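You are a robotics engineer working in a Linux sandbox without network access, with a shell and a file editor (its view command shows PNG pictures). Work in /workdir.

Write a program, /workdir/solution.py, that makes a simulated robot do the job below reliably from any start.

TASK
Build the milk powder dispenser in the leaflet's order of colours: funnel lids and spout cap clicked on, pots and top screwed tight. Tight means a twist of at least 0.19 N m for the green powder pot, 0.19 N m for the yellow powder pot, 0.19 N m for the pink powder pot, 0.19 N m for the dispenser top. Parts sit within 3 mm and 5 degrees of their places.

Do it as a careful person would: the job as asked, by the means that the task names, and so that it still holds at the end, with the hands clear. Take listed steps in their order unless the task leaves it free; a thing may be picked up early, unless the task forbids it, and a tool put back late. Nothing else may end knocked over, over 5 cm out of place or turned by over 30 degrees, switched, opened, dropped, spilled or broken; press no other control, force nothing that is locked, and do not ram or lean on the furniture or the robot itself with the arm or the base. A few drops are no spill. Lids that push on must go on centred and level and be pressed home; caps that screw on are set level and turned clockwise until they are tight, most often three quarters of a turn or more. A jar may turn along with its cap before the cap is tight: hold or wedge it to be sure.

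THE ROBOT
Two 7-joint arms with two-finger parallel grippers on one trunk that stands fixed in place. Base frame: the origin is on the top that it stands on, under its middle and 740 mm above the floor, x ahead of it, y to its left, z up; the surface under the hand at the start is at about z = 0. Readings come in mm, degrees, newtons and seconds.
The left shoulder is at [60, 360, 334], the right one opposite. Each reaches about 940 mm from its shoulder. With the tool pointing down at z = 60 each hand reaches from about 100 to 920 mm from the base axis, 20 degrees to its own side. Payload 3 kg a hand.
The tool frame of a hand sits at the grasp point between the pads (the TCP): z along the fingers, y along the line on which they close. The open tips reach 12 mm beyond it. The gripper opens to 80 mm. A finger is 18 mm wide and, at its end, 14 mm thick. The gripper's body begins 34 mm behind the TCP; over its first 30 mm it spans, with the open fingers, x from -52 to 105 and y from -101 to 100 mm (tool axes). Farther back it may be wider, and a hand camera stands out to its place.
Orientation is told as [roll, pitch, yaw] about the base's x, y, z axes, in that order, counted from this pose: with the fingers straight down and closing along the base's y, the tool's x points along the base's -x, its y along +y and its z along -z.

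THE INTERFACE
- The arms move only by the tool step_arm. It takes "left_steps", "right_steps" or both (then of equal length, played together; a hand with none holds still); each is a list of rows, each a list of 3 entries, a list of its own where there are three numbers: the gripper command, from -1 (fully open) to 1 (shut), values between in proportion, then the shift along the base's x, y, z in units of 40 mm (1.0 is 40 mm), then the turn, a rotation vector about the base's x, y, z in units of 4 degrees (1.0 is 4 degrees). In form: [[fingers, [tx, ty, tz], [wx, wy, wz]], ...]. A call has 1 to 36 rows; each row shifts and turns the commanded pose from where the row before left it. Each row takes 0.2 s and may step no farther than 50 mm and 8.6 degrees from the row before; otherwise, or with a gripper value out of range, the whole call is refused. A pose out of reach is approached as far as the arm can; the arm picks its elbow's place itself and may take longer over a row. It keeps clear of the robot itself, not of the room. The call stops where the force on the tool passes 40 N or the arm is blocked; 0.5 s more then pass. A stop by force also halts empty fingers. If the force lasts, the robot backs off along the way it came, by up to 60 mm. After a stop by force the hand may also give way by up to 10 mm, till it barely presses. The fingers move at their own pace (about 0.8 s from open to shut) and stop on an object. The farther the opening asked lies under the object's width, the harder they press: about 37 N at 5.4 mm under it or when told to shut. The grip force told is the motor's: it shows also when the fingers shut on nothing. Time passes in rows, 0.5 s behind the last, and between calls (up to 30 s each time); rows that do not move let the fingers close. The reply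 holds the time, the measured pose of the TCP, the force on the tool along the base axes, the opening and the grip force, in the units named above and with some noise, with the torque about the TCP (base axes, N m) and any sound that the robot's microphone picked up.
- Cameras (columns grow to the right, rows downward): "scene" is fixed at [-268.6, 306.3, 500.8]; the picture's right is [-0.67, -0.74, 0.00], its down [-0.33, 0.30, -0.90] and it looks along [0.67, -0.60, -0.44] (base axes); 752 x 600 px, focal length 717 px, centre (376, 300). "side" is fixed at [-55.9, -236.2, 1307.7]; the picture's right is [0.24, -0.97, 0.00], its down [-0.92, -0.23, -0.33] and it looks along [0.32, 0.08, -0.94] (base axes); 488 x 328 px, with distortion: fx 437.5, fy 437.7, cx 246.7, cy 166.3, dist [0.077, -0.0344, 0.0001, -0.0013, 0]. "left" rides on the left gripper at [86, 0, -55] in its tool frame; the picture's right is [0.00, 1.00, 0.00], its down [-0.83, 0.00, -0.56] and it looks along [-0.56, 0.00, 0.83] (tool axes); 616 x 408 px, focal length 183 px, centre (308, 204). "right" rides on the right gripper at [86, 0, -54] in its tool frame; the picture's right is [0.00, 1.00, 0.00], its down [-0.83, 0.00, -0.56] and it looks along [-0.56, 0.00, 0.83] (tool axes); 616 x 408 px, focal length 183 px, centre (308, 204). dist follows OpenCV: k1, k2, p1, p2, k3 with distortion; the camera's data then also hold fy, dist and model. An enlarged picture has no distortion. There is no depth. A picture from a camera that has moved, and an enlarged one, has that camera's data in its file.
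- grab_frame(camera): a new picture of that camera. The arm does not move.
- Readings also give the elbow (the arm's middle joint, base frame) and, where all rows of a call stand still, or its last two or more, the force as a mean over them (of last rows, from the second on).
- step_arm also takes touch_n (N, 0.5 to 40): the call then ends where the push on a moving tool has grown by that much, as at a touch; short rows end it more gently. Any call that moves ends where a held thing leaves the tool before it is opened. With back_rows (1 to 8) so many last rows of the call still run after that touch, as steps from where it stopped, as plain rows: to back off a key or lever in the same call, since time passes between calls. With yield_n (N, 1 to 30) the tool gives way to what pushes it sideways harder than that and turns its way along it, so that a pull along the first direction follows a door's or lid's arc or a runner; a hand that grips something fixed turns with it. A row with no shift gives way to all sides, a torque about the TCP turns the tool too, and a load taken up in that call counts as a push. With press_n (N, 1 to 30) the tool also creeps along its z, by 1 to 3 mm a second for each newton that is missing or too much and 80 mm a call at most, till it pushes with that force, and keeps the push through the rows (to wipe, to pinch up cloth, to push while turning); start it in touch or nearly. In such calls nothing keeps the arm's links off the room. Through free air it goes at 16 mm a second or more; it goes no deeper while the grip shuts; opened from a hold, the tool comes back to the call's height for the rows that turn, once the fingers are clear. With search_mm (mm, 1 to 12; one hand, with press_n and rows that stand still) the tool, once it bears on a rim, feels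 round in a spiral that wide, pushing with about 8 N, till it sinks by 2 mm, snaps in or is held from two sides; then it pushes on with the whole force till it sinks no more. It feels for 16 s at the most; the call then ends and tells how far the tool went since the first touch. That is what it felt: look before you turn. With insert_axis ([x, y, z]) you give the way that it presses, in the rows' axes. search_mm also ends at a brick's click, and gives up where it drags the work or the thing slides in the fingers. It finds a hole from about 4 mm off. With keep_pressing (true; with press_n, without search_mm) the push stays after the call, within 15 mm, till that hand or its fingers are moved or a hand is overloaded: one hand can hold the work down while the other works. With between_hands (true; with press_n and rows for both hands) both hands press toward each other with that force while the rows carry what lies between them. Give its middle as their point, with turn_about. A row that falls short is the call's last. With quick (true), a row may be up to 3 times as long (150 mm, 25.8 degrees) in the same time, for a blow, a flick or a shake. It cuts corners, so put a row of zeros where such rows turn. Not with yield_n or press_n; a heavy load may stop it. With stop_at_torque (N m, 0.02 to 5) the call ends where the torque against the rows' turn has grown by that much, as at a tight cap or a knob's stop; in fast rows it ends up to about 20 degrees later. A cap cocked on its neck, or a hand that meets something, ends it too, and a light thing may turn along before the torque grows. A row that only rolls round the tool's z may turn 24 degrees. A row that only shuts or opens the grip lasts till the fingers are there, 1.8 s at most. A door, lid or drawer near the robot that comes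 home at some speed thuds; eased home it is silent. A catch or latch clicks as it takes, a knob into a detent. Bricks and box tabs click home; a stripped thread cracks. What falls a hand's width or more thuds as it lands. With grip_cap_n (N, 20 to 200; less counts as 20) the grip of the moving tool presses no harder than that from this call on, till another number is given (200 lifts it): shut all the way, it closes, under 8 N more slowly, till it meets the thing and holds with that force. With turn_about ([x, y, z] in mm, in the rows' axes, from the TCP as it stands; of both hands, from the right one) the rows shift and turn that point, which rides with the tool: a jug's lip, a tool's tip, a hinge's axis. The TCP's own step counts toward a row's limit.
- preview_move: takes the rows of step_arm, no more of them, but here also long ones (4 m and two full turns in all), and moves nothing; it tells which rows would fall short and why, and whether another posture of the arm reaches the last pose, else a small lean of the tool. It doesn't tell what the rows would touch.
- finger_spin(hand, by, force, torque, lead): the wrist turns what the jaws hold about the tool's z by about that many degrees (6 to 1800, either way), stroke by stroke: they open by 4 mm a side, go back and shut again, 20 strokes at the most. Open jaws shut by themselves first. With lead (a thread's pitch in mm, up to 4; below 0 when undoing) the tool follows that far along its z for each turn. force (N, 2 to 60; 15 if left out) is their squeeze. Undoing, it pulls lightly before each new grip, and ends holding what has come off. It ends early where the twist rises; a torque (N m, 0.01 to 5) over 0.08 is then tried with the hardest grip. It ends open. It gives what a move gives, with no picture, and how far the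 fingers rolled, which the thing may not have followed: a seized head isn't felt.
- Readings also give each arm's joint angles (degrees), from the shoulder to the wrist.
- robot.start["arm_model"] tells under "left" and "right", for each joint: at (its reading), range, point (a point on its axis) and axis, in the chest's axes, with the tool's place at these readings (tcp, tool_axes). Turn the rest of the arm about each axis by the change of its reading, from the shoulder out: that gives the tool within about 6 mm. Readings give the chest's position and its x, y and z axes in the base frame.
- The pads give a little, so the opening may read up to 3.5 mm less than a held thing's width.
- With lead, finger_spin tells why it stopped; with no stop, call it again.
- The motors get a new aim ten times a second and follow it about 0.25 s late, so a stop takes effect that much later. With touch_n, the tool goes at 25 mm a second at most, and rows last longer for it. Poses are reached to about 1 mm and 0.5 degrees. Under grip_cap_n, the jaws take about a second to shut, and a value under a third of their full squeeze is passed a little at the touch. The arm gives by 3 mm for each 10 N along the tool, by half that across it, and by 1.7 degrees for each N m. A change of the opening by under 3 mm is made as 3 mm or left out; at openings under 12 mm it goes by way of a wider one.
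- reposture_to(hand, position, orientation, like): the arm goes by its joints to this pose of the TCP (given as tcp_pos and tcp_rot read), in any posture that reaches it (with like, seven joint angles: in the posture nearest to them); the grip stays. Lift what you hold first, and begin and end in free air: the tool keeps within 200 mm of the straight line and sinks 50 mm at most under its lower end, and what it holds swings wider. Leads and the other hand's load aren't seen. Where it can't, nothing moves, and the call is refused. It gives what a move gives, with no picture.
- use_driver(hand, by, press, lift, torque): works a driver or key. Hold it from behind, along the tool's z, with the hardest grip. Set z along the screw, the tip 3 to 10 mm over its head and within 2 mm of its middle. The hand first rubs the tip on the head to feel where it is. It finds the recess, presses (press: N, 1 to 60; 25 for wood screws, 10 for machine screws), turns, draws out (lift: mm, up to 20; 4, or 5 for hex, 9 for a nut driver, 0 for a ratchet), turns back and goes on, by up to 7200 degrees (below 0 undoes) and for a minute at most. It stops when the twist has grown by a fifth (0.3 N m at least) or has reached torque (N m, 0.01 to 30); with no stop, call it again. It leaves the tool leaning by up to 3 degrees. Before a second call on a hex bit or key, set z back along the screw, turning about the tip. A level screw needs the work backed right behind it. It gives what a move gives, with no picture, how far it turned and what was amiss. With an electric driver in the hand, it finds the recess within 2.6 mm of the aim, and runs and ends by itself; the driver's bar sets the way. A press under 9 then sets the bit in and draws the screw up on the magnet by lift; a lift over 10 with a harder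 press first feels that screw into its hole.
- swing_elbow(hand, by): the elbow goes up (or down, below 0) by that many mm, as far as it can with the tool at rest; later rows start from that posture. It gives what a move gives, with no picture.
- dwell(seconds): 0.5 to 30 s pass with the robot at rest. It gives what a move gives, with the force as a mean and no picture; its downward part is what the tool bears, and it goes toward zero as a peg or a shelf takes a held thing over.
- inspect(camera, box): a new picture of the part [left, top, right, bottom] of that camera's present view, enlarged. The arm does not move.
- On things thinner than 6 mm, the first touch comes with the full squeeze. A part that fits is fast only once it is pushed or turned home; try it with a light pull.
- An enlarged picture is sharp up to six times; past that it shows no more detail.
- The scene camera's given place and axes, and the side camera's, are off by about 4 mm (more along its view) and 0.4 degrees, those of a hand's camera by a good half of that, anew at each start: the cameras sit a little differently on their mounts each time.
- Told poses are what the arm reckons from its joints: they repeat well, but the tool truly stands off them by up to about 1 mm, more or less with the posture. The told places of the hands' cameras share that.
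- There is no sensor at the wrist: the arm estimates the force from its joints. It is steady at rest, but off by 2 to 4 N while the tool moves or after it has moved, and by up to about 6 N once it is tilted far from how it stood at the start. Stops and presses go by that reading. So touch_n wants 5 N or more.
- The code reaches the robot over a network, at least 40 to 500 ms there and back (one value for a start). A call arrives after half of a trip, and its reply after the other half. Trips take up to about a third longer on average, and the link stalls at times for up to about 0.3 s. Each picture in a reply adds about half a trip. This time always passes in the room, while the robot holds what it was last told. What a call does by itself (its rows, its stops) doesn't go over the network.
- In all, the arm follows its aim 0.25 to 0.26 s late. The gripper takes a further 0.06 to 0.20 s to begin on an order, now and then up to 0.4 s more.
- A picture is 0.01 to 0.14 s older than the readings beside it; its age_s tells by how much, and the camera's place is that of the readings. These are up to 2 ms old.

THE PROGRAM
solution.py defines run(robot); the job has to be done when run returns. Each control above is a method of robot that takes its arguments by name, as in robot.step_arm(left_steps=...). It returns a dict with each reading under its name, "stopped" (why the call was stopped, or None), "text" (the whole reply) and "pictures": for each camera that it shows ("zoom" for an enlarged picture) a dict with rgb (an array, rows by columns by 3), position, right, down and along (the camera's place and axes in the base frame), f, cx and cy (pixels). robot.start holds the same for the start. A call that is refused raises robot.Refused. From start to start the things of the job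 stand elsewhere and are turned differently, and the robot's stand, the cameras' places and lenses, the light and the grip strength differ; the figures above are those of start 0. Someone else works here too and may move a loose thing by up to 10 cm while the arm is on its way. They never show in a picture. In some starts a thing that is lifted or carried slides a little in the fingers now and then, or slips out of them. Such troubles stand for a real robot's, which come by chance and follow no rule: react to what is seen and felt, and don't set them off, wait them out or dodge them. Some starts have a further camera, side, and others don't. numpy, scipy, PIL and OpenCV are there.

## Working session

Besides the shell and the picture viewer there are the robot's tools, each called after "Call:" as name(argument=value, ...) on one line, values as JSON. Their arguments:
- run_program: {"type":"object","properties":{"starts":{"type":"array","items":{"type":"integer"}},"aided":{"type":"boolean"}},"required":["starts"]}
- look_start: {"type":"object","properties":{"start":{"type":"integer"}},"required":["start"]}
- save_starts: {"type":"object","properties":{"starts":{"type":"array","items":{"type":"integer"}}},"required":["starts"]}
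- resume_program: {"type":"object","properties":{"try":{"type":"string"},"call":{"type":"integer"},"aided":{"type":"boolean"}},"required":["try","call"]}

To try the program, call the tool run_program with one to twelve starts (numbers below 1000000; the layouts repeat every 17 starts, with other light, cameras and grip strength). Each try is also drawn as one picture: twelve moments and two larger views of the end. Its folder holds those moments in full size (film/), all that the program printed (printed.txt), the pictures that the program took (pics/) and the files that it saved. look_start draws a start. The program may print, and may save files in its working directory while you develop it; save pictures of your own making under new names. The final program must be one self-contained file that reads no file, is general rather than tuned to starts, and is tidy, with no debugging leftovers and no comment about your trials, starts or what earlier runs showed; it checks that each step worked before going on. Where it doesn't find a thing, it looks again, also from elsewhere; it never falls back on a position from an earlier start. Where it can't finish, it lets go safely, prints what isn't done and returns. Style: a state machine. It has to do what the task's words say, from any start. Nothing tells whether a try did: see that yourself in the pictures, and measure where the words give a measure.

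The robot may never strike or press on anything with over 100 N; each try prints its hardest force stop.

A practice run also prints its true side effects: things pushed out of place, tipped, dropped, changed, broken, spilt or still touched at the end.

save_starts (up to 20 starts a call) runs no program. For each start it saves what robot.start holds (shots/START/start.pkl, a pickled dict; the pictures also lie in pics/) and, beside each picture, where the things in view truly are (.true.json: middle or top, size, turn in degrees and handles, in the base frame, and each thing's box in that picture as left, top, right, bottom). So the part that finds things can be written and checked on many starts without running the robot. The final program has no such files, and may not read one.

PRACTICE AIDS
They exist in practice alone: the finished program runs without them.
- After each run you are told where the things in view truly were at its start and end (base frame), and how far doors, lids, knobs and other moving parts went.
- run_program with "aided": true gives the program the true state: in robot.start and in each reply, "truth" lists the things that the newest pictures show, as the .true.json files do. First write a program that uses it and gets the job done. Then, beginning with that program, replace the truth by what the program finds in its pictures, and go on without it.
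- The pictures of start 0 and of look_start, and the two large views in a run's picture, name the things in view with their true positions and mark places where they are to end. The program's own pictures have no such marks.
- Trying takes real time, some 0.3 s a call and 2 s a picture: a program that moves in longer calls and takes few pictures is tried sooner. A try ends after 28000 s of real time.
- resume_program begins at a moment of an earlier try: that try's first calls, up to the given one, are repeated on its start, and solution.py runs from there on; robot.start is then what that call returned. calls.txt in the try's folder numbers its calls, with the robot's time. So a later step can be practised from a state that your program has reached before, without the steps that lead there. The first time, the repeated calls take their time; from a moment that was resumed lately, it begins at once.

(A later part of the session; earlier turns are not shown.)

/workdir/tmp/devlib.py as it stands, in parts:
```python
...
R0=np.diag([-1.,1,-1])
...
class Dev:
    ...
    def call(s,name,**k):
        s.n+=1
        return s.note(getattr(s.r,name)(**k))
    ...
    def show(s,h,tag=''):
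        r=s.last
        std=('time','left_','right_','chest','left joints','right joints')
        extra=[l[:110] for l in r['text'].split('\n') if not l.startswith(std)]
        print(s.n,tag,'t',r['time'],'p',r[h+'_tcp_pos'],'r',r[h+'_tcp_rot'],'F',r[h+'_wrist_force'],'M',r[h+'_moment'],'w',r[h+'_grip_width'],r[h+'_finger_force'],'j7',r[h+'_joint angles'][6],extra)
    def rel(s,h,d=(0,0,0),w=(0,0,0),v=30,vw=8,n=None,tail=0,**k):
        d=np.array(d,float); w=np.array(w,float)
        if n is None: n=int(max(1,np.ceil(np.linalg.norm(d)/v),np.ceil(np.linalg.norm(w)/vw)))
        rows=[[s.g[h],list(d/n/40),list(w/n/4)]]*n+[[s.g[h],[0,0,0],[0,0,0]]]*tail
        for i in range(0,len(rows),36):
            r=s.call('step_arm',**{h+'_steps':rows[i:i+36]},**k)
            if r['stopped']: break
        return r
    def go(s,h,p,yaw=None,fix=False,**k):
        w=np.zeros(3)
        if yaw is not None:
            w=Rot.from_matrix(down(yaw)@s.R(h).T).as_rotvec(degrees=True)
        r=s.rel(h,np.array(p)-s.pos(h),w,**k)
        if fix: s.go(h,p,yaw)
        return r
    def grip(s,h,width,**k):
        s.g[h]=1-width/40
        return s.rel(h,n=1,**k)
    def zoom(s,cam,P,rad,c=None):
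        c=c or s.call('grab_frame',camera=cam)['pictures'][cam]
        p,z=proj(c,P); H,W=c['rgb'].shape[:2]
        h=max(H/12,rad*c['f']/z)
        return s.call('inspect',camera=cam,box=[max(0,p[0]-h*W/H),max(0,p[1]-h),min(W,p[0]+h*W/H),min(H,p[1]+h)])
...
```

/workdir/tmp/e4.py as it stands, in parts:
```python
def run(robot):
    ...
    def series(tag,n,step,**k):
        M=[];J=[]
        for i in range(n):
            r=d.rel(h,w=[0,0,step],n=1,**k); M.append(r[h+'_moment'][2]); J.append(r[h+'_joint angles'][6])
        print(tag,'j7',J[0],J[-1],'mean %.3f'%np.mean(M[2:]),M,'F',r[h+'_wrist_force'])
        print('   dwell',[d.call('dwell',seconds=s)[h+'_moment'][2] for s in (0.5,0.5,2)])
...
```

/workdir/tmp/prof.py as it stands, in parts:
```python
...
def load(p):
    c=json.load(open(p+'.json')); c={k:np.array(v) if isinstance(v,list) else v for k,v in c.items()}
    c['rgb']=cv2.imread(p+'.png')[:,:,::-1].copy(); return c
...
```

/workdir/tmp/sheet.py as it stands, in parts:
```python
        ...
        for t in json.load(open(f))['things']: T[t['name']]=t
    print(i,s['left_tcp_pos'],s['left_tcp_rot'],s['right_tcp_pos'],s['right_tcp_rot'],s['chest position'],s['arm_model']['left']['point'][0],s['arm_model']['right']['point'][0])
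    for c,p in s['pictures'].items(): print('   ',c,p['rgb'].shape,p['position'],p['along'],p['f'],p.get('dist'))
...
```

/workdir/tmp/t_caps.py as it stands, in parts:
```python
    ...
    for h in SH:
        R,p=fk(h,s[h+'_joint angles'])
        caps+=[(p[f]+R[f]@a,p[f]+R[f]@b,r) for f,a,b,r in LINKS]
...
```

View /workdir/tmp/m.png

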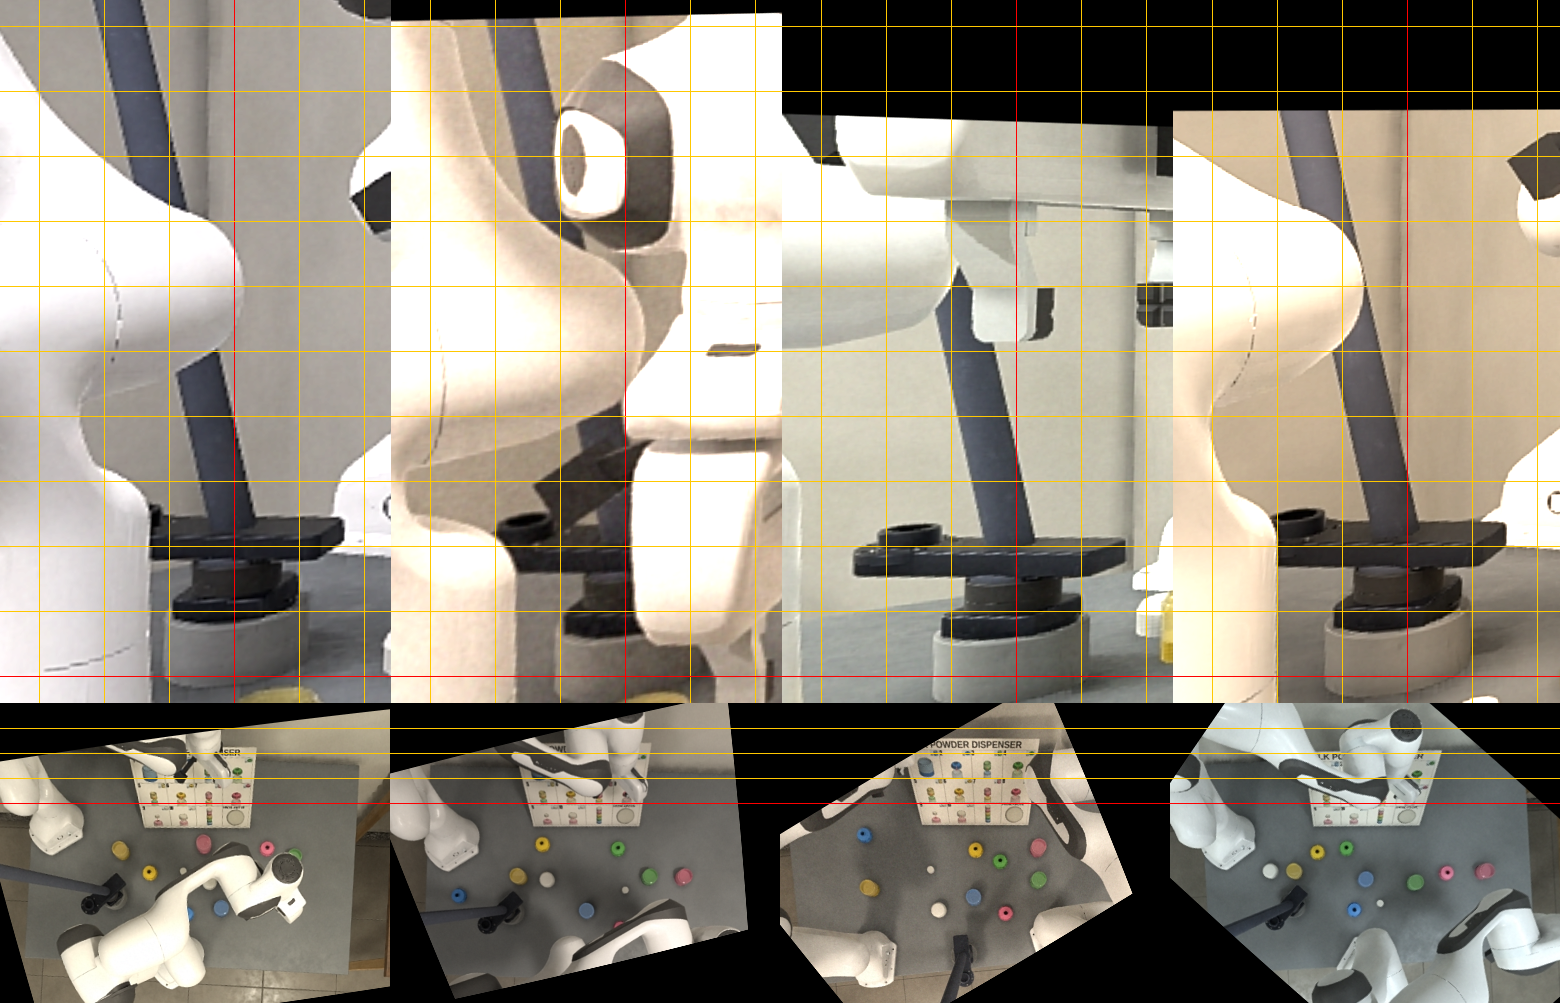

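```bash
mkdir -p /workdir/src && cd /workdir && cat > src/00_head.py <<'E'
"""Builds the milk powder dispenser with two arms. Units: mm, degrees, N, N m."""
from dataclasses import dataclass, field

import cv2
import numpy as np
from scipy.optimize import least_squares
from scipy.spatial.transform import Rotation

UP = np.array([0.0, 0.0, 1.0])


class Trouble(Exception):
    """A step did not work; the job looks at the table again and retries."""


# ------------------------------------------------------------------ geometry

def _turn(angle, i, j):
    a = np.radians(np.asarray(angle, float))
    m = np.zeros(a.shape + (3, 3))
    m[..., 3 - i - j, 3 - i - j] = 1
    m[..., i, i] = m[..., j, j] = np.cos(a)
    m[..., j, i] = np.sin(a)
    m[..., i, j] = -np.sin(a)
    return m


def rot_x(angle):
    return _turn(angle, 1, 2)


def rot_y(angle):
    return _turn(angle, 2, 0)


def rot_z(angle):
    return _turn(angle, 0, 1)


def rot_vec(vector):
    return Rotation.from_rotvec(np.array(vector, float), degrees=True).as_matrix()


def vec_of(matrix):
    return Rotation.from_matrix(np.array(matrix)).as_rotvec(degrees=True)


def wrap(angle):
    return (np.asarray(angle) + 180.0) % 360.0 - 180.0


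def norm(vector):
    return np.linalg.norm(vector, axis=-1)


def unit(vector):
    return vector / np.maximum(norm(vector), 1e-9)[..., None]


def at(xy, z):
    return np.array([xy[0], xy[1], z], float)


TOOL_DOWN = np.diag([-1.0, 1.0, -1.0])


def tool_axes(yaw, lean=0.0):
    """Fingers down; a positive lean lowers the camera's side, 90 is level with the camera below."""
    return rot_z(yaw) @ TOOL_DOWN @ rot_y(-np.asarray(lean, float))


def balls(*capsules):
    """Rows of x, y, z, radius that fill capsules given as (end, end, radius)."""
    rows = []
    for a, b, radius in capsules:
        count = int(np.ceil(norm(np.subtract(b, a)) / (0.9 * radius))) + 1
        rows += [[*point, radius] for point in np.linspace(a, b, count)]
    return np.array(rows, float).reshape(-1, 4)


def gap_between(a, b):
    """Least gap between each set of balls in a and the balls in b."""
    ca, cb = a[..., :3], b[..., :3]
    square = (ca * ca).sum(-1)[..., :, None] + (cb * cb).sum(-1)[..., None, :] - 2 * ca @ np.swapaxes(cb, -1, -2)
    return (np.sqrt(np.maximum(square, 0)) - a[..., :, None, 3] - b[..., None, :, 3]).min((-1, -2))

E
cat > src/10_arm.py <<'E'

# ---------------------------------------------------------------------- arms

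LINK_TABLE = ((0, 0, 0), (0, 0, -90), (0, 316, 90), (82.5, 0, 90), (-82.5, 384, -90), (0, 0, 90), (88, 0, 90))
TOOL_LENGTH = 207.0
JOINT_SIGN = np.array([1, 1, 1, -1, 1, -1, 1])
JOINT_ZERO = np.array([0, 0, 0, 0, 0, 180.0, 180.0])
JOINT_LEVER = np.radians([600, 700, 450, 550, 280, 260, 115])

FOOT = ((0, balls(((0, 0, -310), (0, 0, -230), 76), ((0, 0, -200), (0, 0, -100), 61),
                  ((-95, 35, -300), (-95, -35, -300), 62), ((-60, 0, -270), (-60, 0, -270), 72))),
        (1, balls(((0, -70, 0), (0, 0, 0), 60), ((0, -50, -40), (0, 0, -120), 58))))
UPPER_ARM = ((2, balls(((0, 0, 70), (0, 0, 70), 60), ((0, -50, 45), (0, -120, 0), 58), ((0, -160, 0), (0, -200, 0), 58))),
             (3, balls(((0, 0, -75), (82, 55, 0), 57), ((82, 0, 0), (82, 0, 0), 57))))
FOREARM = ((4, balls(((0, 0, 55), (-82, 75, 0), 57))),
           (5, balls(((0, 0, -260), (0, 0, -215), 56), ((0, 35, -185), (0, 72, -135), 42), ((0, 82, -105), (0, 88, -45), 38))))
WRIST = ((5, balls(((0, 45, 0), (0, 85, 0), 50))),
         (6, balls(((0, 0, -3), (44, 0, 0), 50), ((88, 40, 0), (88, -80, 0), 46))))
PALM = balls(((13, -91, -44), (13, 91, -44), 10), ((-13, -91, -44), (-13, 91, -44), 10),
             ((0, -74, -72), (0, 74, -72), 31),
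             ((14, 87, -62), (16, 85, -92), 16), ((-14, 87, -62), (-16, 85, -92), 16),
             ((14, -87, -62), (16, -85, -92), 16), ((-14, -87, -62), (-16, -85, -92), 16),
             ((-40, 7, -53), (-40, 7, -72), 14), ((-40, -7, -53), (-40, -7, -72), 14),
             ((92, 0, -62), (92, 0, -62), 21), ((40, 0, -92), (70, 0, -77), 12),
             ((18, -65, -126), (-18, -65, -126), 25), ((0, 60, -112), (0, 88, -108), 19))
FINGER = np.array([[0, 7, 4, 9.5], [0, 9, -8, 10.5], [0, 16, -24, 13]], float)
MAST = balls(((0, 0, 0), (0, 0, 30), 57), ((-10, 0, 110), (-175, 0, 880), 26), ((-190, 0, 930), (-170, 0, 1000), 110),
             ((-100, 0, 102), (-20, 0, 102), 36), ((0, 14, 100), (62, 14, 100), 17), ((0, -14, 100), (62, -14, 100), 17))


def placed(local, pos, axes):
    """Balls given in a frame, in the base frame."""
    centres = pos[..., None, :] + local[:, :3] @ np.swapaxes(axes, -1, -2)
    return np.concatenate([centres, np.broadcast_to(local[:, 3:], centres.shape[:-1] + (1,))], -1)


class Arm:
    """Kinematics, shape and last readings of one arm. The left one mirrors the right one."""

    def __init__(self, name, start):
        model = start["arm_model"][name]
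        self.name = name
        self.mirror = np.array([1.0, -1.0 if name == "left" else 1.0, 1.0])
        self.shoulder = np.array(model["point"][0]) + np.array(start["chest position"])
        self.low, self.high = np.array(model["range"]).T
        self.opening = 80.0
        self.load = np.zeros((0, 4))
        self.read(start)

    def read(self, reply):
        get = lambda key: np.array(reply[f"{self.name}_{key}"], float)
        self.pos, self.joints = get("tcp_pos"), get("joint angles")
        self.axes = Rotation.from_euler("xyz", get("tcp_rot"), degrees=True).as_matrix() @ TOOL_DOWN
        self.force, self.moment, self.width = get("wrist_force"), get("moment"), float(get("grip_width"))

    def frames(self, joints):
        q = np.asarray(joints, float) * JOINT_SIGN + JOINT_ZERO
        axes = np.broadcast_to(np.diag(self.mirror), q.shape[:-1] + (3, 3))
        pos = np.broadcast_to(self.shoulder, q.shape[:-1] + (3,))
        chain = [(pos, axes)]
        for i, (a, d, twist) in enumerate(LINK_TABLE):
            pos = pos + a * axes[..., 0]
            axes = axes @ rot_x(twist) @ rot_z(q[..., i])
            pos = pos + d * axes[..., 2]
            chain.append((pos, axes))
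        return chain + [(pos + TOOL_LENGTH * axes[..., 2], axes * self.mirror)]

    def tool(self, joints):
        return self.frames(joints)[-1]

    def slack(self, joints):
        """Degrees left to the nearest joint end."""
        return np.minimum(joints - self.low, self.high - joints).min(-1)

    def postures(self, pos, axes, step=6.0, slack=3.0):
        """Joint angles that reach one tool pose, sampled along the last joint."""
        last = np.arange(self.low[6] + slack + 1, self.high[6] - slack, step)
        axes = self.mirror[:, None] * axes * self.mirror
        wrist_axes = axes @ rot_z(-last - 180) @ rot_x(-90)
        back = TOOL_LENGTH * axes[:, 2] + 88 * wrist_axes[..., 0] - (pos - self.shoulder) * self.mirror
        upper, fore = complex(-82.5, -316), complex(-82.5, 384)
        found = []
        with np.errstate(invalid="ignore"):
            bend = np.arccos((abs(upper) ** 2 + abs(fore) ** 2 - (back * back).sum(-1)) / (2 * abs(upper) * abs(fore)))
            heading = np.angle(fore) - bend
            reach = abs(upper) * np.exp(1j * heading) - fore
            q4 = wrap(np.degrees(np.angle(upper) - heading))
            local = np.einsum("nji,nj->ni", wrist_axes, back)
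            roll = np.degrees(np.arcsin(local[:, 2] / reach.real))
            for q5 in (roll, wrap(180 - roll)):
                q6 = np.degrees(np.arctan2(reach.imag, reach.real * np.cos(np.radians(q5)))
                                - np.arctan2(local[:, 1], local[:, 0]))
                lower = rot_x(90) @ rot_z(q4) @ rot_x(-90) @ rot_z(q5) @ rot_x(90) @ rot_z(q6)
                m = wrist_axes @ np.swapaxes(lower, -1, -2)
                q1 = np.degrees(np.arctan2(m[:, 1, 2], m[:, 0, 2]))
                q2 = np.degrees(np.arccos(np.clip(m[:, 2, 2], -1, 1)))
                q3 = np.degrees(np.arctan2(m[:, 2, 1], -m[:, 2, 0]))
                j6 = wrap(107 - q6) + 73
                found.append(np.stack([q1, q2, q3, -q4, q5, j6, last], -1))
                found.append(np.stack([wrap(q1 + 180), -q2, wrap(q3 + 180), -q4, q5, j6, last], -1))
            found = np.concatenate(found)
            return found[self.slack(found) >= slack]

    def follow(self, joints, shift=(0, 0, 0), turn=(0, 0, 0)):
        """Postures along a straight move, with the least joint motion as the robot picks them."""
        joints = np.array(joints, float)
        pos0, axes0 = self.tool(joints)
        count = int(np.ceil(max(np.max(norm(shift)) / 12, norm(turn) / 8, 1)))
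        path = [joints]
        for part in np.arange(1, count + 1) / count:
            for _ in range(2):
                chain = self.frames(joints)
                pos, axes = chain[-1]
                spin = np.stack([a[..., 2] for _, a in chain[1:8]], -2) * JOINT_SIGN[:, None] * self.mirror[1]
                lever = pos[..., None, :] - np.stack([p for p, _ in chain[1:8]], -2)
                jacobian = np.concatenate([np.cross(spin, lever), 200 * spin], -1)
                twist = np.radians(vec_of(rot_vec(part * np.array(turn)) @ axes0 @ np.swapaxes(axes, -1, -2)))
                error = np.concatenate([pos0 + part * np.array(shift) - pos, 200 * twist], -1)
                square = np.swapaxes(jacobian, -1, -2) @ jacobian + 4 * np.eye(6)
                joints = joints + np.degrees(jacobian @ np.linalg.solve(square, error[..., None]))[..., 0]
            path.append(joints)
        return np.stack(path, -2)

    def hand_balls(self, pos, axes, opening=None):
        """Palm first, then the fingers, then what they hold."""
        half = (self.width if opening is None else opening) / 2
        finger = FINGER + [0, half, 0, 0]
        local = np.vstack([PALM * [*self.mirror, 1], finger, finger * [1, -1, 1, 1], self.load])
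        return placed(local, pos, axes)

    def link_balls(self, joints):
        """Balls of the foot, the upper arm, the forearm and the wrist, and the tool's pose."""
        chain = self.frames(joints)
        groups = [np.concatenate([placed(local, *chain[i]) for i, local in group], -2)
                  for group in (FOOT, UPPER_ARM, FOREARM, WRIST)]
        return groups, chain[-1]

    def all_balls(self, joints=None):
        groups, tool = self.link_balls(self.joints if joints is None else joints)
        return np.concatenate(groups + [self.hand_balls(*tool)], -2)

E
cat > src/20_room.py <<'E'

# ---------------------------------------------------------------------- room

LEAFLET_HALF_WIDTH = 210.0
LEAFLET_FOOT, LEAFLET_TOP = np.array([-90.0, 4.0]), np.array([60.0, 263.0])
LEAFLET_BACK, WALL = 98.0, 150.0


@dataclass
class Leaflet:
    """The leaning card; its axes run to its right, toward the wall behind it, and up."""
    middle: np.ndarray
    yaw: float

    def local(self, points):
        return (points - at(self.middle, 0)) @ rot_z(self.yaw)

    def face(self, across, down):
        """Points of the printed face, by fractions of its width and height from the top left."""
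        across, down = np.broadcast_arrays(np.asarray(across, float), np.asarray(down, float))
        side = LEAFLET_TOP + down[..., None] * (LEAFLET_FOOT - LEAFLET_TOP)
        local = np.concatenate([((2 * across - 1) * LEAFLET_HALF_WIDTH)[..., None], side], -1)
        return local @ rot_z(self.yaw).T + at(self.middle, 0)

    def distance(self, points):
        """Distance to the card or the wall."""
        u, n, z = np.moveaxis(self.local(points), -1, 0)
        run, rise = unit(LEAFLET_TOP - LEAFLET_FOOT)
        front = (LEAFLET_FOOT[0] - n) * rise + (z - LEAFLET_FOOT[1]) * run
        section = np.maximum(np.maximum(front, z - LEAFLET_TOP[1] - 3), n - LEAFLET_BACK)
        beside = np.abs(u) - LEAFLET_HALF_WIDTH
        card = np.hypot(np.maximum(section, 0), np.maximum(beside, 0)) + np.minimum(np.maximum(section, beside), 0)
        return np.minimum(card, WALL - n)


@dataclass
class Scene:
    """What one arm has to keep clear of. Gaps are counted beyond a safety margin."""
    arm: Arm
    posts: np.ndarray
    leaflet: Leaflet
    other: np.ndarray
    opening: float = None

    def _posts_gap(self, body):
        """Posts are upright cylinders: rows of x, y, radius, top."""
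        if not len(self.posts):
            return np.full(body.shape[:-2], 1e3)
        x, y, radius, top = self.posts.T
        beside = np.hypot(body[..., 0:1] - x, body[..., 1:2] - y) - radius
        above = body[..., 2:3] - top
        outside = np.hypot(np.maximum(beside, 0), np.maximum(above, 0)) + np.minimum(np.maximum(beside, above), 0)
        return (outside - body[..., 3:]).min((-1, -2))

    def _leaflet_gap(self, body):
        if self.leaflet is None:
            return np.full(body.shape[:-2], 1e3)
        return (self.leaflet.distance(body[..., :3]) - body[..., 3]).min(-1)

    def hand_gap(self, pos, axes):
        body = self.arm.hand_balls(pos, axes, self.opening)
        palm = body[..., :len(PALM), :]
        return np.min([self._posts_gap(body) - 4, self._leaflet_gap(body) - 10,
                       (palm[..., 2] - palm[..., 3]).min(-1) - 6,
                       body[..., len(PALM):, 2].min(-1) * 8 - 30,
                       gap_between(body, MAST) - 8, gap_between(body, self.other) - 8], 0)

    def gap(self, joints):
        joints = np.asarray(joints, float)
        if joints.ndim > 2 or len(joints) > 200:
            flat = joints.reshape(-1, 7)
            return np.concatenate([self.gap(flat[i:i + 200]) for i in range(0, len(flat), 200)]).reshape(joints.shape[:-1])
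        (foot, upper, fore, wrist), tool = self.arm.link_balls(joints)
        hand = self.arm.hand_balls(*tool, self.opening)
        links = np.concatenate([upper, fore, wrist], -2)
        trunk = np.concatenate([foot, upper], -2)
        return np.min([self.hand_gap(*tool), self._posts_gap(links) - 12, self._leaflet_gap(links) - 18,
                       (links[..., 2] - links[..., 3]).min(-1) - 15,
                       gap_between(links, MAST) - 12, gap_between(links, self.other) - 20,
                       gap_between(np.concatenate([wrist, hand], -2), trunk) - 8,
                       gap_between(hand, fore) - 5], 0)

    def path_gap(self, paths):
        """Least gap along predicted straight moves; negative where a joint would run out."""
        return np.minimum(self.gap(paths).min(-1), 10 * (self.arm.slack(paths).min(-1) - 2))

    def _line_is_free(self, a, b, least):
        count = int(np.abs(b - a) @ JOINT_LEVER / 20) + 2
        line = np.linspace(a, b, count)
        return all(self.gap(some).min() >= least for some in (line[count // 8::count // 4 + 1], line))

    def route(self, start, goal):
        """Postures joined by free straight lines in joint space, by two trees grown toward each other."""
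        ends = self.gap(np.array([start, goal])).min()
        random = np.random.default_rng(0)
        for wish, rounds in ((14.0, 120), (0.0, 500)):
            least = min(wish, ends - 2)
            if self._line_is_free(start, goal, least):
                return [goal]
            trees = [[(start, None)], [(goal, None)]]
            for round_ in range(rounds):
                grown, met = trees[round_ % 2], trees[1 - round_ % 2]
                spread = random.uniform(0.3, 1.0) * np.array([60, 45, 50, 45, 50, 45, 70])
                aim = start + random.uniform() * (goal - start) + spread * random.normal(size=7)
                aim = np.clip(aim, self.arm.low + 4, self.arm.high - 4)
                near = self._nearest(grown, aim)
                span = np.abs(aim - near[0]) @ JOINT_LEVER
                aim = near[0] + (aim - near[0]) * min(1.0, random.uniform(150, 600) / span)
                if not self._line_is_free(near[0], aim, least):
                    continue
                grown.append((aim, near))
                far = self._nearest(met, aim)
                if self._line_is_free(aim, far[0], least):
                    path = self._branch(grown[-1])[::-1] + self._branch(far)
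                    return self._shortened(path[::-1] if round_ % 2 else path, least)[1:]
        return None

    @staticmethod
    def _nearest(tree, aim):
        return tree[int(np.argmin(np.abs(np.array([node[0] for node in tree]) - aim) @ JOINT_LEVER))]

    @staticmethod
    def _branch(node):
        chain = []
        while node:
            chain.append(node[0])
            node = node[1]
        return chain

    def _shortened(self, path, least):
        short, i = [path[0]], 0
        while i < len(path) - 1:
            i = next(j for j in range(len(path) - 1, i, -1) if j == i + 1 or self._line_is_free(path[i], path[j], least))
            short.append(path[i])
        return short

E
cat > tmp/t_k2.py <<'E'
import pickle,time,glob,json
exec(''.join(open(f).read() for f in ('src/00_head.py','src/10_arm.py','src/20_room.py')))
np.set_printoptions(suppress=True,precision=1,linewidth=150)
s=pickle.load(open('shots/0/start.pkl','rb'))
A={h:Arm(h,s) for h in('left','right')}
for h,a in A.items():
    p,R=a.tool(a.joints); print(p-a.pos,np.abs(R-a.axes).max(),len(a.all_balls()))
    P=a.postures(p,R@rot_y(20)@rot_x(10)); q,Q=a.tool(P); print(len(P),np.abs(q-p).max(),np.abs(Q-R@rot_y(20)@rot_x(10)).max())
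    f=a.follow(a.joints,[0,50,-100],[0,0,90]); print(f[-1],a.tool(f[-1])[0]-p)
print(tool_axes(0,90))
sc=Scene(A['right'],np.array([[300,0,29,52.]]*10),Leaflet(np.array([505,90.]),-49),A['left'].all_balls())
t=time.time(); g=sc.gap(np.tile(A['right'].joints,(1000,1))); print(time.time()-t,g[0])
E
python3 tmp/t_k2.py
```

```text
[-0.5 -0.2 -0.3] 0.0014728002712781423 138
23 5.755396159656812e-13 9.32847549206528e-16
[ 39.5  13.1  -7.7 112.5   2.2  54.5 120.6] [  -0.   50. -100.]
[ 0.2  0.  -0. ] 0.0010342879913603407 138
35 3.410605131648481e-13 9.43689570931383e-16
[ -16.9  -16.2   -9.4  165.1   -4.9   31.  -111.7] [  -0.   50. -100.]
[[-0.  0.  1.]
 [ 0.  1.  0.]
 [-1.  0. -0.]]
0.23131537437438965 86.35131587006242
```

```bash
cd /workdir && cat > tmp/e6.py <<'E'
def euler(R): return [float(x) for x in Rot.from_matrix(R@R0).as_euler('xyz',degrees=True)]
def run(robot):
    np.set_printoptions(suppress=True,precision=1,linewidth=150)
    d=Dev(robot); h='right'; d.g[h]=1
    s0=pickle.loads(MODEL); s0.update(robot.start)
    A={k:Arm(k,s0) for k in ('left','right')}
    def upd():
        for a in A.values(): a.read(d.last)
    def st(tag):
        d.call('grab_frame',camera='side'); g,l,b=(d.T[n] for n in('green powder pot','blue funnel lid','blue powder pot'))
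        r=d.last
        print(d.n,tag,'yaw',r['right_tcp_rot'][2],'rel',(g['yaw']-l['yaw'])%360,'lid-pot',(l['yaw']-b['yaw'])%360,'pot',b['yaw'],b['centre'],'MR',r['right_moment'][2],'ML',r['left_moment'],'FL',r['left_wrist_force'],(r['stopped'] or '')[:60],[l for l in r['text'].split('\n') if 'heard' in l or 'reach' in l])
    d.grip(h,80); d.rel(h,[0,0,6],w=[0,0,270],vw=20); d.grip(h,0); d.show(h,'grip')
    d.rel(h,w=[0,0,-150],vw=8,press_n=12); st('run')
    d.rel(h,[0,0,100]); d.go(h,[280,-130,220]); st('lifted'); upd()
    L=Leaflet(np.array([505,90.]),-49)
    posts=np.array([[*t['centre'][:2],t['size'][0]/2,t['foot_top_z'][1]] for n,t in d.T.items() if n not in('green powder pot','blue funnel lid','blue powder pot','dispenser leaflet')])
    c=np.array(d.T['blue powder pot']['centre']); P=np.array([*d.pos(h)[:2],c[2]-26+44.])
    best=None
    for dy in (0,45,90,135):
      JR=A['right'].follow(A['right'].joints,turn=[0,0,dy])[-1]
      sc=Scene(A['left'],posts,L,A['right'].all_balls(JR),80)
      for yaw in range(-180,180,15):
        R=tool_axes(yaw,90)
        if sc.hand_gap(P,R)<-5: continue
        J=A['left'].postures(P,R)
        if not len(J): continue
        paths=A['left'].follow(J,-70*R[:,2]); g=np.minimum(sc.path_gap(paths),A['left'].slack(paths).min(-1))-0.02*np.abs(J-A['left'].joints).sum(-1); k=g.argmax()
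        if best is None or g[k]>best[0]: best=(g[k],dy,yaw,paths[k,-1],R,sc.hand_gap(P,R))
    print(best)
    _,dy,yaw,J,R,_=best
    if dy: d.rel(h,w=[0,0,dy],vw=20); upd()
    sc=Scene(A['left'],np.vstack([posts,[*P[:2],30,300]]),L,A['right'].all_balls(),80)
    t=time.time(); route=sc.route(A['left'].joints,J); print(route,time.time()-t)
    for q in route:
        p,Q=A['left'].tool(q)
        d.call('reposture_to',hand='left',position=list(p),orientation=euler(Q),like=list(q)); d.show('left','rep'); print(d.last['left_joint angles'])
    for i in range(2):
        d.rel('left',P-40*R[:,2]*(1-i)-d.pos('left'),v=10); d.show('left','in')
    d.call('grab_frame',camera='left')
    d.grip('left',0); d.show('left','grip'); st('held')
    d.zoom('scene',P,120,s0['scene'])
    for i in range(14):
        d.rel(h,w=[0,0,-5],n=1); st('turn')
E
python3 - <<'E'
import pickle
s=pickle.load(open('/workdir/shots/0/start.pkl','rb')); sc=dict(s['pictures']['scene']); 
import numpy as np
sc['rgb']=np.zeros((600,752,0),np.uint8)
open('/workdir/tmp/model.py','w').write('MODEL=%r\n'%pickle.dumps({'arm_model':s['arm_model'],'scene':sc}))
E
cat src/00_head.py src/10_arm.py src/20_room.py tmp/devlib.py tmp/model.py tmp/e6.py > solution.py
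```

```text
(no output)
```

Call:
resume_program(try="005_start0", call=59, aided=true)

```text
start 0: the program ran to its end; ended at 127 s after 43 calls; force stops 0; side effects: pd pot blue is still touched; pd lid blue is still touched; pd pot green is still touched; picture: runs/009_start0/film.png
truly, at the start (base frame, mm): blue powder pot middle [484.0, -239.0, 26.0], turned 4.0 degrees; blue funnel lid middle [213.0, 66.0, 12.0], turned -110.0 degrees; green powder pot middle [513.0, -356.0, 26.0], turned 35.0 degrees; green funnel lid middle [256.0, -172.0, 12.0], turned 108.0 degrees; yellow powder pot middle [170.0, -89.0, 26.0], turned -77.0 degrees; yellow funnel lid middle [423.0, -136.0, 12.0], turned 23.0 degrees; pink powder pot middle [336.0, -23.0, 26.0], turned -119.0 degrees; pink funnel lid middle [370.0, -408.0, 12.0], turned -148.0 degrees; spout cap middle [278.0, -360.0, 6.0], turned 124.0 degrees; dispenser top middle [312.0, -276.0, 14.0], turned 163.0 degrees; dispenser leaflet middle [505.0, 90.0, 133.0], turned -49.0 degrees
truly, at the end (base frame, mm): blue powder pot middle [278.0, -130.0, 156.0], turned -15.0 degrees; blue funnel lid middle [278.0, -129.0, 188.0], turned -130.0 degrees; green powder pot middle [278.0, -129.0, 210.0], turned -74.0 degrees; green funnel lid middle [256.0, -172.0, 12.0], turned 108.0 degrees; yellow powder pot middle [170.0, -89.0, 26.0], turned -77.0 degrees; yellow funnel lid middle [423.0, -136.0, 12.0], turned 23.0 degrees; pink powder pot middle [336.0, -23.0, 26.0], turned -119.0 degrees; pink funnel lid middle [370.0, -408.0, 12.0], turned -148.0 degrees; spout cap middle [278.0, -360.0, 6.0], turned 124.0 degrees; dispenser top middle [312.0, -276.0, 14.0], turned 163.0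 degrees; dispenser leaflet middle [505.0, 90.0, 133.0], turned -49.0 degrees
rep t 101.0 p [346.7, -149.0, 174.4] r [133.5, -89.9, 31.5] F [-0.6, -1.3, 0.7] M [0.24, -0.61, -0.24] w 80.0 0.2 j7 -127.1 []
[35.4, 79.0, 24.9, 39.5, 34.5, 136.1, -127.1]
10 in t 102.3 p [318.4, -141.8, 173.2] r [155.1, -89.8, 9.9] F [0.9, -1.5, 1.3] M [0.23, -0.65, -0.13] w 80.0 0.0 j7 -133.2 []
11 in t 104.1 p [279.3, -131.4, 174.5] r [154.4, -90.0, 10.6] F [1.2, -2.3, 1.1] M [0.24, -0.66, -0.19] w 80.0 0.1 j7 -138.0 []
13 grip t 106.3 p [279.0, -131.5, 174.3] r [129.4, -90.0, 35.6] F [1.0, -1.9, 1.3] M [0.23, -0.72, -0.14] w 57.3 36.8 j7 -138.0 []
14 held yaw 0.0 rel 102.0 lid-pot 245.0 pot -12.0 [279.0, -131.0, 156.0] MR -0.28 ML [0.23, -0.72, -0.14] FL [1.0, -1.9, 1.3]  []
17 turn yaw -5.0 rel 97.0 lid-pot 245.0 pot -12.0 [279.0, -131.0, 156.0] MR -0.17 ML [0.21, -0.7, -0.19] FL [1.0, -2.1, 1.2]  []
19 turn yaw -9.8 rel 92.0 lid-pot 245.0 pot -12.0 [279.0, -131.0, 156.0] MR -0.08 ML [0.21, -0.69, -0.17] FL [0.6, -1.2, 1.2]  []
21 turn yaw -14.7 rel 88.0 lid-pot 245.0 pot -12.0 [279.0, -131.0, 156.0] MR -0.2 ML [0.21, -0.71, -0.15] FL [1.0, -1.8, 1.2]  []
23 turn yaw -19.7 rel 83.0 lid-pot 245.0 pot -12.0 [279.0, -131.0, 156.0] MR -0.18 ML [0.11, -0.71, -0.25] FL [0.1, 0.6, 0.7]  []
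25 turn yaw -24.6 rel 78.0 lid-pot 245.0 pot -12.0 [279.0, -131.0, 156.0] MR -0.04 ML [0.11, -0.7, -0.32] FL [0.8, -0.6, 0.8]  []
27 turn yaw -29.6 rel 73.0 lid-pot 245.0 pot -12.0 [279.0, -131.0, 156.0] MR 0.02 ML [0.12, -0.68, -0.4] FL [1.6, 0.4, 1.5]  []
29 turn yaw -34.4 rel 68.0 lid-pot 246.0 pot -13.0 [279.0, -131.0, 156.0] MR 0.14 ML [0.13, -0.71, -0.53] FL [0.2, -0.3, 1.4]  []
31 turn yaw -39.3 rel 63.0 lid-pot 246.0 pot -13.0 [279.0, -131.0, 156.0] MR 0.13 ML [0.13, -0.76, -0.56] FL [0.8, -0.4, 2.0]  []
33 turn yaw -44.2 rel 58.0 lid-pot 246.0 pot -13.0 [279.0, -131.0, 156.0] MR 0.1 ML [0.15, -0.64, -0.53] FL [1.6, 0.8, 1.3]  []
35 turn yaw -48.2 rel 56.0 lid-pot 245.0 pot -14.0 [278.0, -131.0, 156.0] MR 0.72 ML [0.18, -0.55, -1.06] FL [0.7, 0.2, 0.5]  []
37 turn yaw -53.6 rel 56.0 lid-pot 245.0 pot -14.0 [279.0, -131.0, 157.0] MR 0.75 ML [0.26, -0.42, -1.01] FL [1.0, 0.1, 1.5]  []
39 turn yaw -59.5 rel 57.0 lid-pot 244.0 pot -13.0 [279.0, -130.0, 156.0] MR 0.28 ML [0.03, -0.58, -0.57] FL [0.0, 4.2, 1.7]  []
41 turn yaw -62.9 rel 56.0 lid-pot 244.0 pot -14.0 [279.0, -130.0, 156.0] MR 0.79 ML [-0.02, -0.43, -1.16] FL [2.1, 2.6, 0.7]  []
43 turn yaw -67.6 rel 56.0 lid-pot 245.0 pot -15.0 [278.0, -130.0, 156.0] MR 1.33 ML [0.07, -0.45, -1.42] FL [1.8, 3.2, 0.7]  []
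```

```bash
cd /workdir; head -16 $(ls -d runs/*|tail -1)/printed.txt | cut -c1-300
```

```text
3 grip t 85.8 p [483.8, -238.9, 91.1] r [0.0, 0.4, 150.0] F [-1.1, -2.3, 2.6] M [0.41, 0.04, -0.09] w 57.5 36.7 j7 -130.6 []
5 run yaw -0.1 rel 102.0 lid-pot 245.0 pot -12.0 [485.0, -240.0, 26.0] MR 0.01 ML [0.17, -0.04, 0.08] FL [-0.8, -0.6, 0.5]  []
8 lifted yaw 0.0 rel 102.0 lid-pot 245.0 pot -12.0 [279.0, -131.0, 156.0] MR -0.19 ML [0.15, -0.02, 0.07] FL [-0.7, -0.1, 0.9]  []
(np.float64(9.55180990369082), 0, 165, array([  36.7,   78.8,   21.7,   38.8,   36.9,  136.9, -127.8]), array([[ 0. , -0.3, -1. ],
       [-0. , -1. ,  0.3],
       [-1. ,  0. , -0. ]]), np.float64(16.299623651422543))
[array([  36.7,   78.8,   21.7,   38.8,   36.9,  136.9, -127.8])] 0.02150869369506836
9 rep t 101.0 p [346.7, -149.0, 174.4] r [133.5, -89.9, 31.5] F [-0.6, -1.3, 0.7] M [0.24, -0.61, -0.24] w 80.0 0.2 j7 -127.1 []
[35.4, 79.0, 24.9, 39.5, 34.5, 136.1, -127.1]
10 in t 102.3 p [318.4, -141.8, 173.2] r [155.1, -89.8, 9.9] F [0.9, -1.5, 1.3] M [0.23, -0.65, -0.13] w 80.0 0.0 j7 -133.2 []
11 in t 104.1 p [279.3, -131.4, 174.5] r [154.4, -90.0, 10.6] F [1.2, -2.3, 1.1] M [0.24, -0.66, -0.19] w 80.0 0.1 j7 -138.0 []
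13 grip t 106.3 p [279.0, -131.5, 174.3] r [129.4, -90.0, 35.6] F [1.0, -1.9, 1.3] M [0.23, -0.72, -0.14] w 57.3 36.8 j7 -138.0 []
14 held yaw 0.0 rel 102.0 lid-pot 245.0 pot -12.0 [279.0, -131.0, 156.0] MR -0.28 ML [0.23, -0.72, -0.14] FL [1.0, -1.9, 1.3]  []
17 turn yaw -5.0 rel 97.0 lid-pot 245.0 pot -12.0 [279.0, -131.0, 156.0] MR -0.17 ML [0.21, -0.7, -0.19] FL [1.0, -2.1, 1.2]  []
19 turn yaw -9.8 rel 92.0 lid-pot 245.0 pot -12.0 [279.0, -131.0, 156.0] MR -0.08 ML [0.21, -0.69, -0.17] FL [0.6, -1.2, 1.2]  []
21 turn yaw -14.7 rel 88.0 lid-pot 245.0 pot -12.0 [279.0, -131.0, 156.0] MR -0.2 ML [0.21, -0.71, -0.15] FL [1.0, -1.8, 1.2]  []
```

```bash
cd /workdir && cat > tmp/e7.py <<'E'
def run(robot):
    d=Dev(robot); h='right'; d.g[h]=1
    def st(tag):
        r=d.last
        d.call('grab_frame',camera='side'); g,l,b=(d.T[n] for n in('green powder pot','blue funnel lid','blue powder pot'))
        print(tag,'yaw',r['right_tcp_rot'][2],'rel',(g['yaw']-l['yaw'])%360,'lid-pot',(l['yaw']-b['yaw'])%360,'pot',b['yaw'],'MR',r['right_moment'][2],'ML',r['left_moment'][2],(r['stopped'] or '')[:60],[l for l in r['text'].split('\n') if 'heard' in l or 'reach' in l])
    d.grip('left',80); d.rel('left',[0,0,-20]); d.grip('left',0); d.call('dwell',seconds=1); st('held')
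    for i in range(16):
        d.rel(h,w=[0,0,-5],n=1); st('turn')
    for s in (0.5,1,2): d.call('dwell',seconds=s); st('dwell')
    for i in range(8):
        d.rel(h,w=[0,0,5],n=1); st('back')
    d.grip('right',80); d.call('dwell',seconds=1); st('free')
E
cat tmp/devlib.py tmp/e7.py > solution.py; grep -c . runs/009_start0/calls.txt; sed -n '70,74p' runs/009_start0/calls.txt
```

```text
102
70 104.1 s step_arm
71 104.3 s grab_frame
72 106.3 s step_arm
73 106.6 s grab_frame
74 107.0 s inspect
```

Call:
resume_program(try="009_start0", call=72, aided=true)

```text
start 0: the program ran to its end; ended at 156 s after 62 calls; force stops 0; side effects: pd pot blue is still touched; picture: runs/010_start0/film.png
truly, at the start (base frame, mm): blue powder pot middle [484.0, -239.0, 26.0], turned 4.0 degrees; blue funnel lid middle [213.0, 66.0, 12.0], turned -110.0 degrees; green powder pot middle [513.0, -356.0, 26.0], turned 35.0 degrees; green funnel lid middle [256.0, -172.0, 12.0], turned 108.0 degrees; yellow powder pot middle [170.0, -89.0, 26.0], turned -77.0 degrees; yellow funnel lid middle [423.0, -136.0, 12.0], turned 23.0 degrees; pink powder pot middle [336.0, -23.0, 26.0], turned -119.0 degrees; pink funnel lid middle [370.0, -408.0, 12.0], turned -148.0 degrees; spout cap middle [278.0, -360.0, 6.0], turned 124.0 degrees; dispenser top middle [312.0, -276.0, 14.0], turned 163.0 degrees; dispenser leaflet middle [505.0, 90.0, 133.0], turned -49.0 degrees
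truly, at the end (base frame, mm): blue powder pot middle [279.0, -132.0, 156.0], turned -12.0 degrees; blue funnel lid middle [279.0, -131.0, 188.0], turned -134.0 degrees; green powder pot middle [279.0, -131.0, 210.0], turned -65.0 degrees; green funnel lid middle [256.0, -172.0, 12.0], turned 108.0 degrees; yellow powder pot middle [170.0, -89.0, 26.0], turned -77.0 degrees; yellow funnel lid middle [423.0, -136.0, 12.0], turned 23.0 degrees; pink powder pot middle [336.0, -23.0, 26.0], turned -119.0 degrees; pink funnel lid middle [370.0, -408.0, 12.0], turned -148.0 degrees; spout cap middle [278.0, -360.0, 6.0], turned 124.0 degrees; dispenser top middle [312.0, -276.0, 14.0], turned 163.0 degrees; dispenser leaflet middle [505.0, 90.0, 133.0], turned -49.0 degrees
held yaw 0.0 rel 102.0 lid-pot 246.0 pot -13.0 MR -0.26 ML -0.09  []
turn yaw -4.7 rel 98.0 lid-pot 246.0 pot -13.0 MR -0.13 ML -0.09  []
turn yaw -9.7 rel 93.0 lid-pot 246.0 pot -13.0 MR -0.17 ML -0.08  []
turn yaw -14.8 rel 87.0 lid-pot 246.0 pot -13.0 MR -0.04 ML -0.2  []
turn yaw -19.8 rel 82.0 lid-pot 246.0 pot -13.0 MR -0.16 ML -0.21  []
turn yaw -24.7 rel 78.0 lid-pot 245.0 pot -13.0 MR -0.14 ML -0.27  []
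turn yaw -29.9 rel 75.0 lid-pot 243.0 pot -13.0 MR -0.07 ML -0.32  []
turn yaw -34.7 rel 73.0 lid-pot 241.0 pot -13.0 MR -0.04 ML -0.23  []
turn yaw -39.7 rel 70.0 lid-pot 239.0 pot -13.0 MR -0.07 ML -0.15  []
turn yaw -44.7 rel 68.0 lid-pot 236.0 pot -13.0 MR 0.03 ML -0.13  []
turn yaw -49.7 rel 66.0 lid-pot 232.0 pot -13.0 MR 0.1 ML -0.16  []
turn yaw -54.6 rel 65.0 lid-pot 229.0 pot -13.0 MR -0.08 ML -0.13  []
turn yaw -59.6 rel 63.0 lid-pot 226.0 pot -13.0 MR 0.15 ML -0.18  []
turn yaw -64.6 rel 61.0 lid-pot 222.0 pot -13.0 MR 0.09 ML -0.24  []
turn yaw -69.7 rel 59.0 lid-pot 219.0 pot -13.0 MR 0.04 ML -0.23  []
turn yaw -74.7 rel 58.0 lid-pot 215.0 pot -13.0 MR -0.01 ML -0.28  []
turn yaw -79.7 rel 57.0 lid-pot 212.0 pot -13.0 MR 0.03 ML -0.18  []
dwell yaw -79.7 rel 56.0 lid-pot 212.0 pot -13.0 MR 0.04 ML -0.2  []
dwell yaw -79.8 rel 56.0 lid-pot 212.0 pot -13.0 MR 0.05 ML -0.17  []
dwell yaw -79.8 rel 56.0 lid-pot 212.0 pot -13.0 MR 0.06 ML -0.18  []
back yaw -75.6 rel 58.0 lid-pot 214.0 pot -12.0 MR -0.03 ML 0.08  []
back yaw -70.3 rel 59.0 lid-pot 218.0 pot -12.0 MR -0.32 ML -0.08  []
back yaw -65.3 rel 60.0 lid-pot 222.0 pot -12.0 MR -0.39 ML -0.05  []
back yaw -60.5 rel 62.0 lid-pot 225.0 pot -12.0 MR -0.21 ML -0.08  []
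back yaw -55.6 rel 63.0 lid-pot 229.0 pot -12.0 MR -0.29 ML -0.16  []
back yaw -50.4 rel 65.0 lid-pot 232.0 pot -12.0 MR -0.15 ML -0.06  []
back yaw -45.2 rel 66.0 lid-pot 236.0 pot -12.0 MR -0.36 ML 0.02  []
back yaw -40.5 rel 69.0 lid-pot 238.0 pot -12.0 MR -0.39 ML -0.03  []
free yaw -40.0 rel 69.0 lid-pot 238.0 pot -12.0 MR -0.32 ML -0.09  []
```

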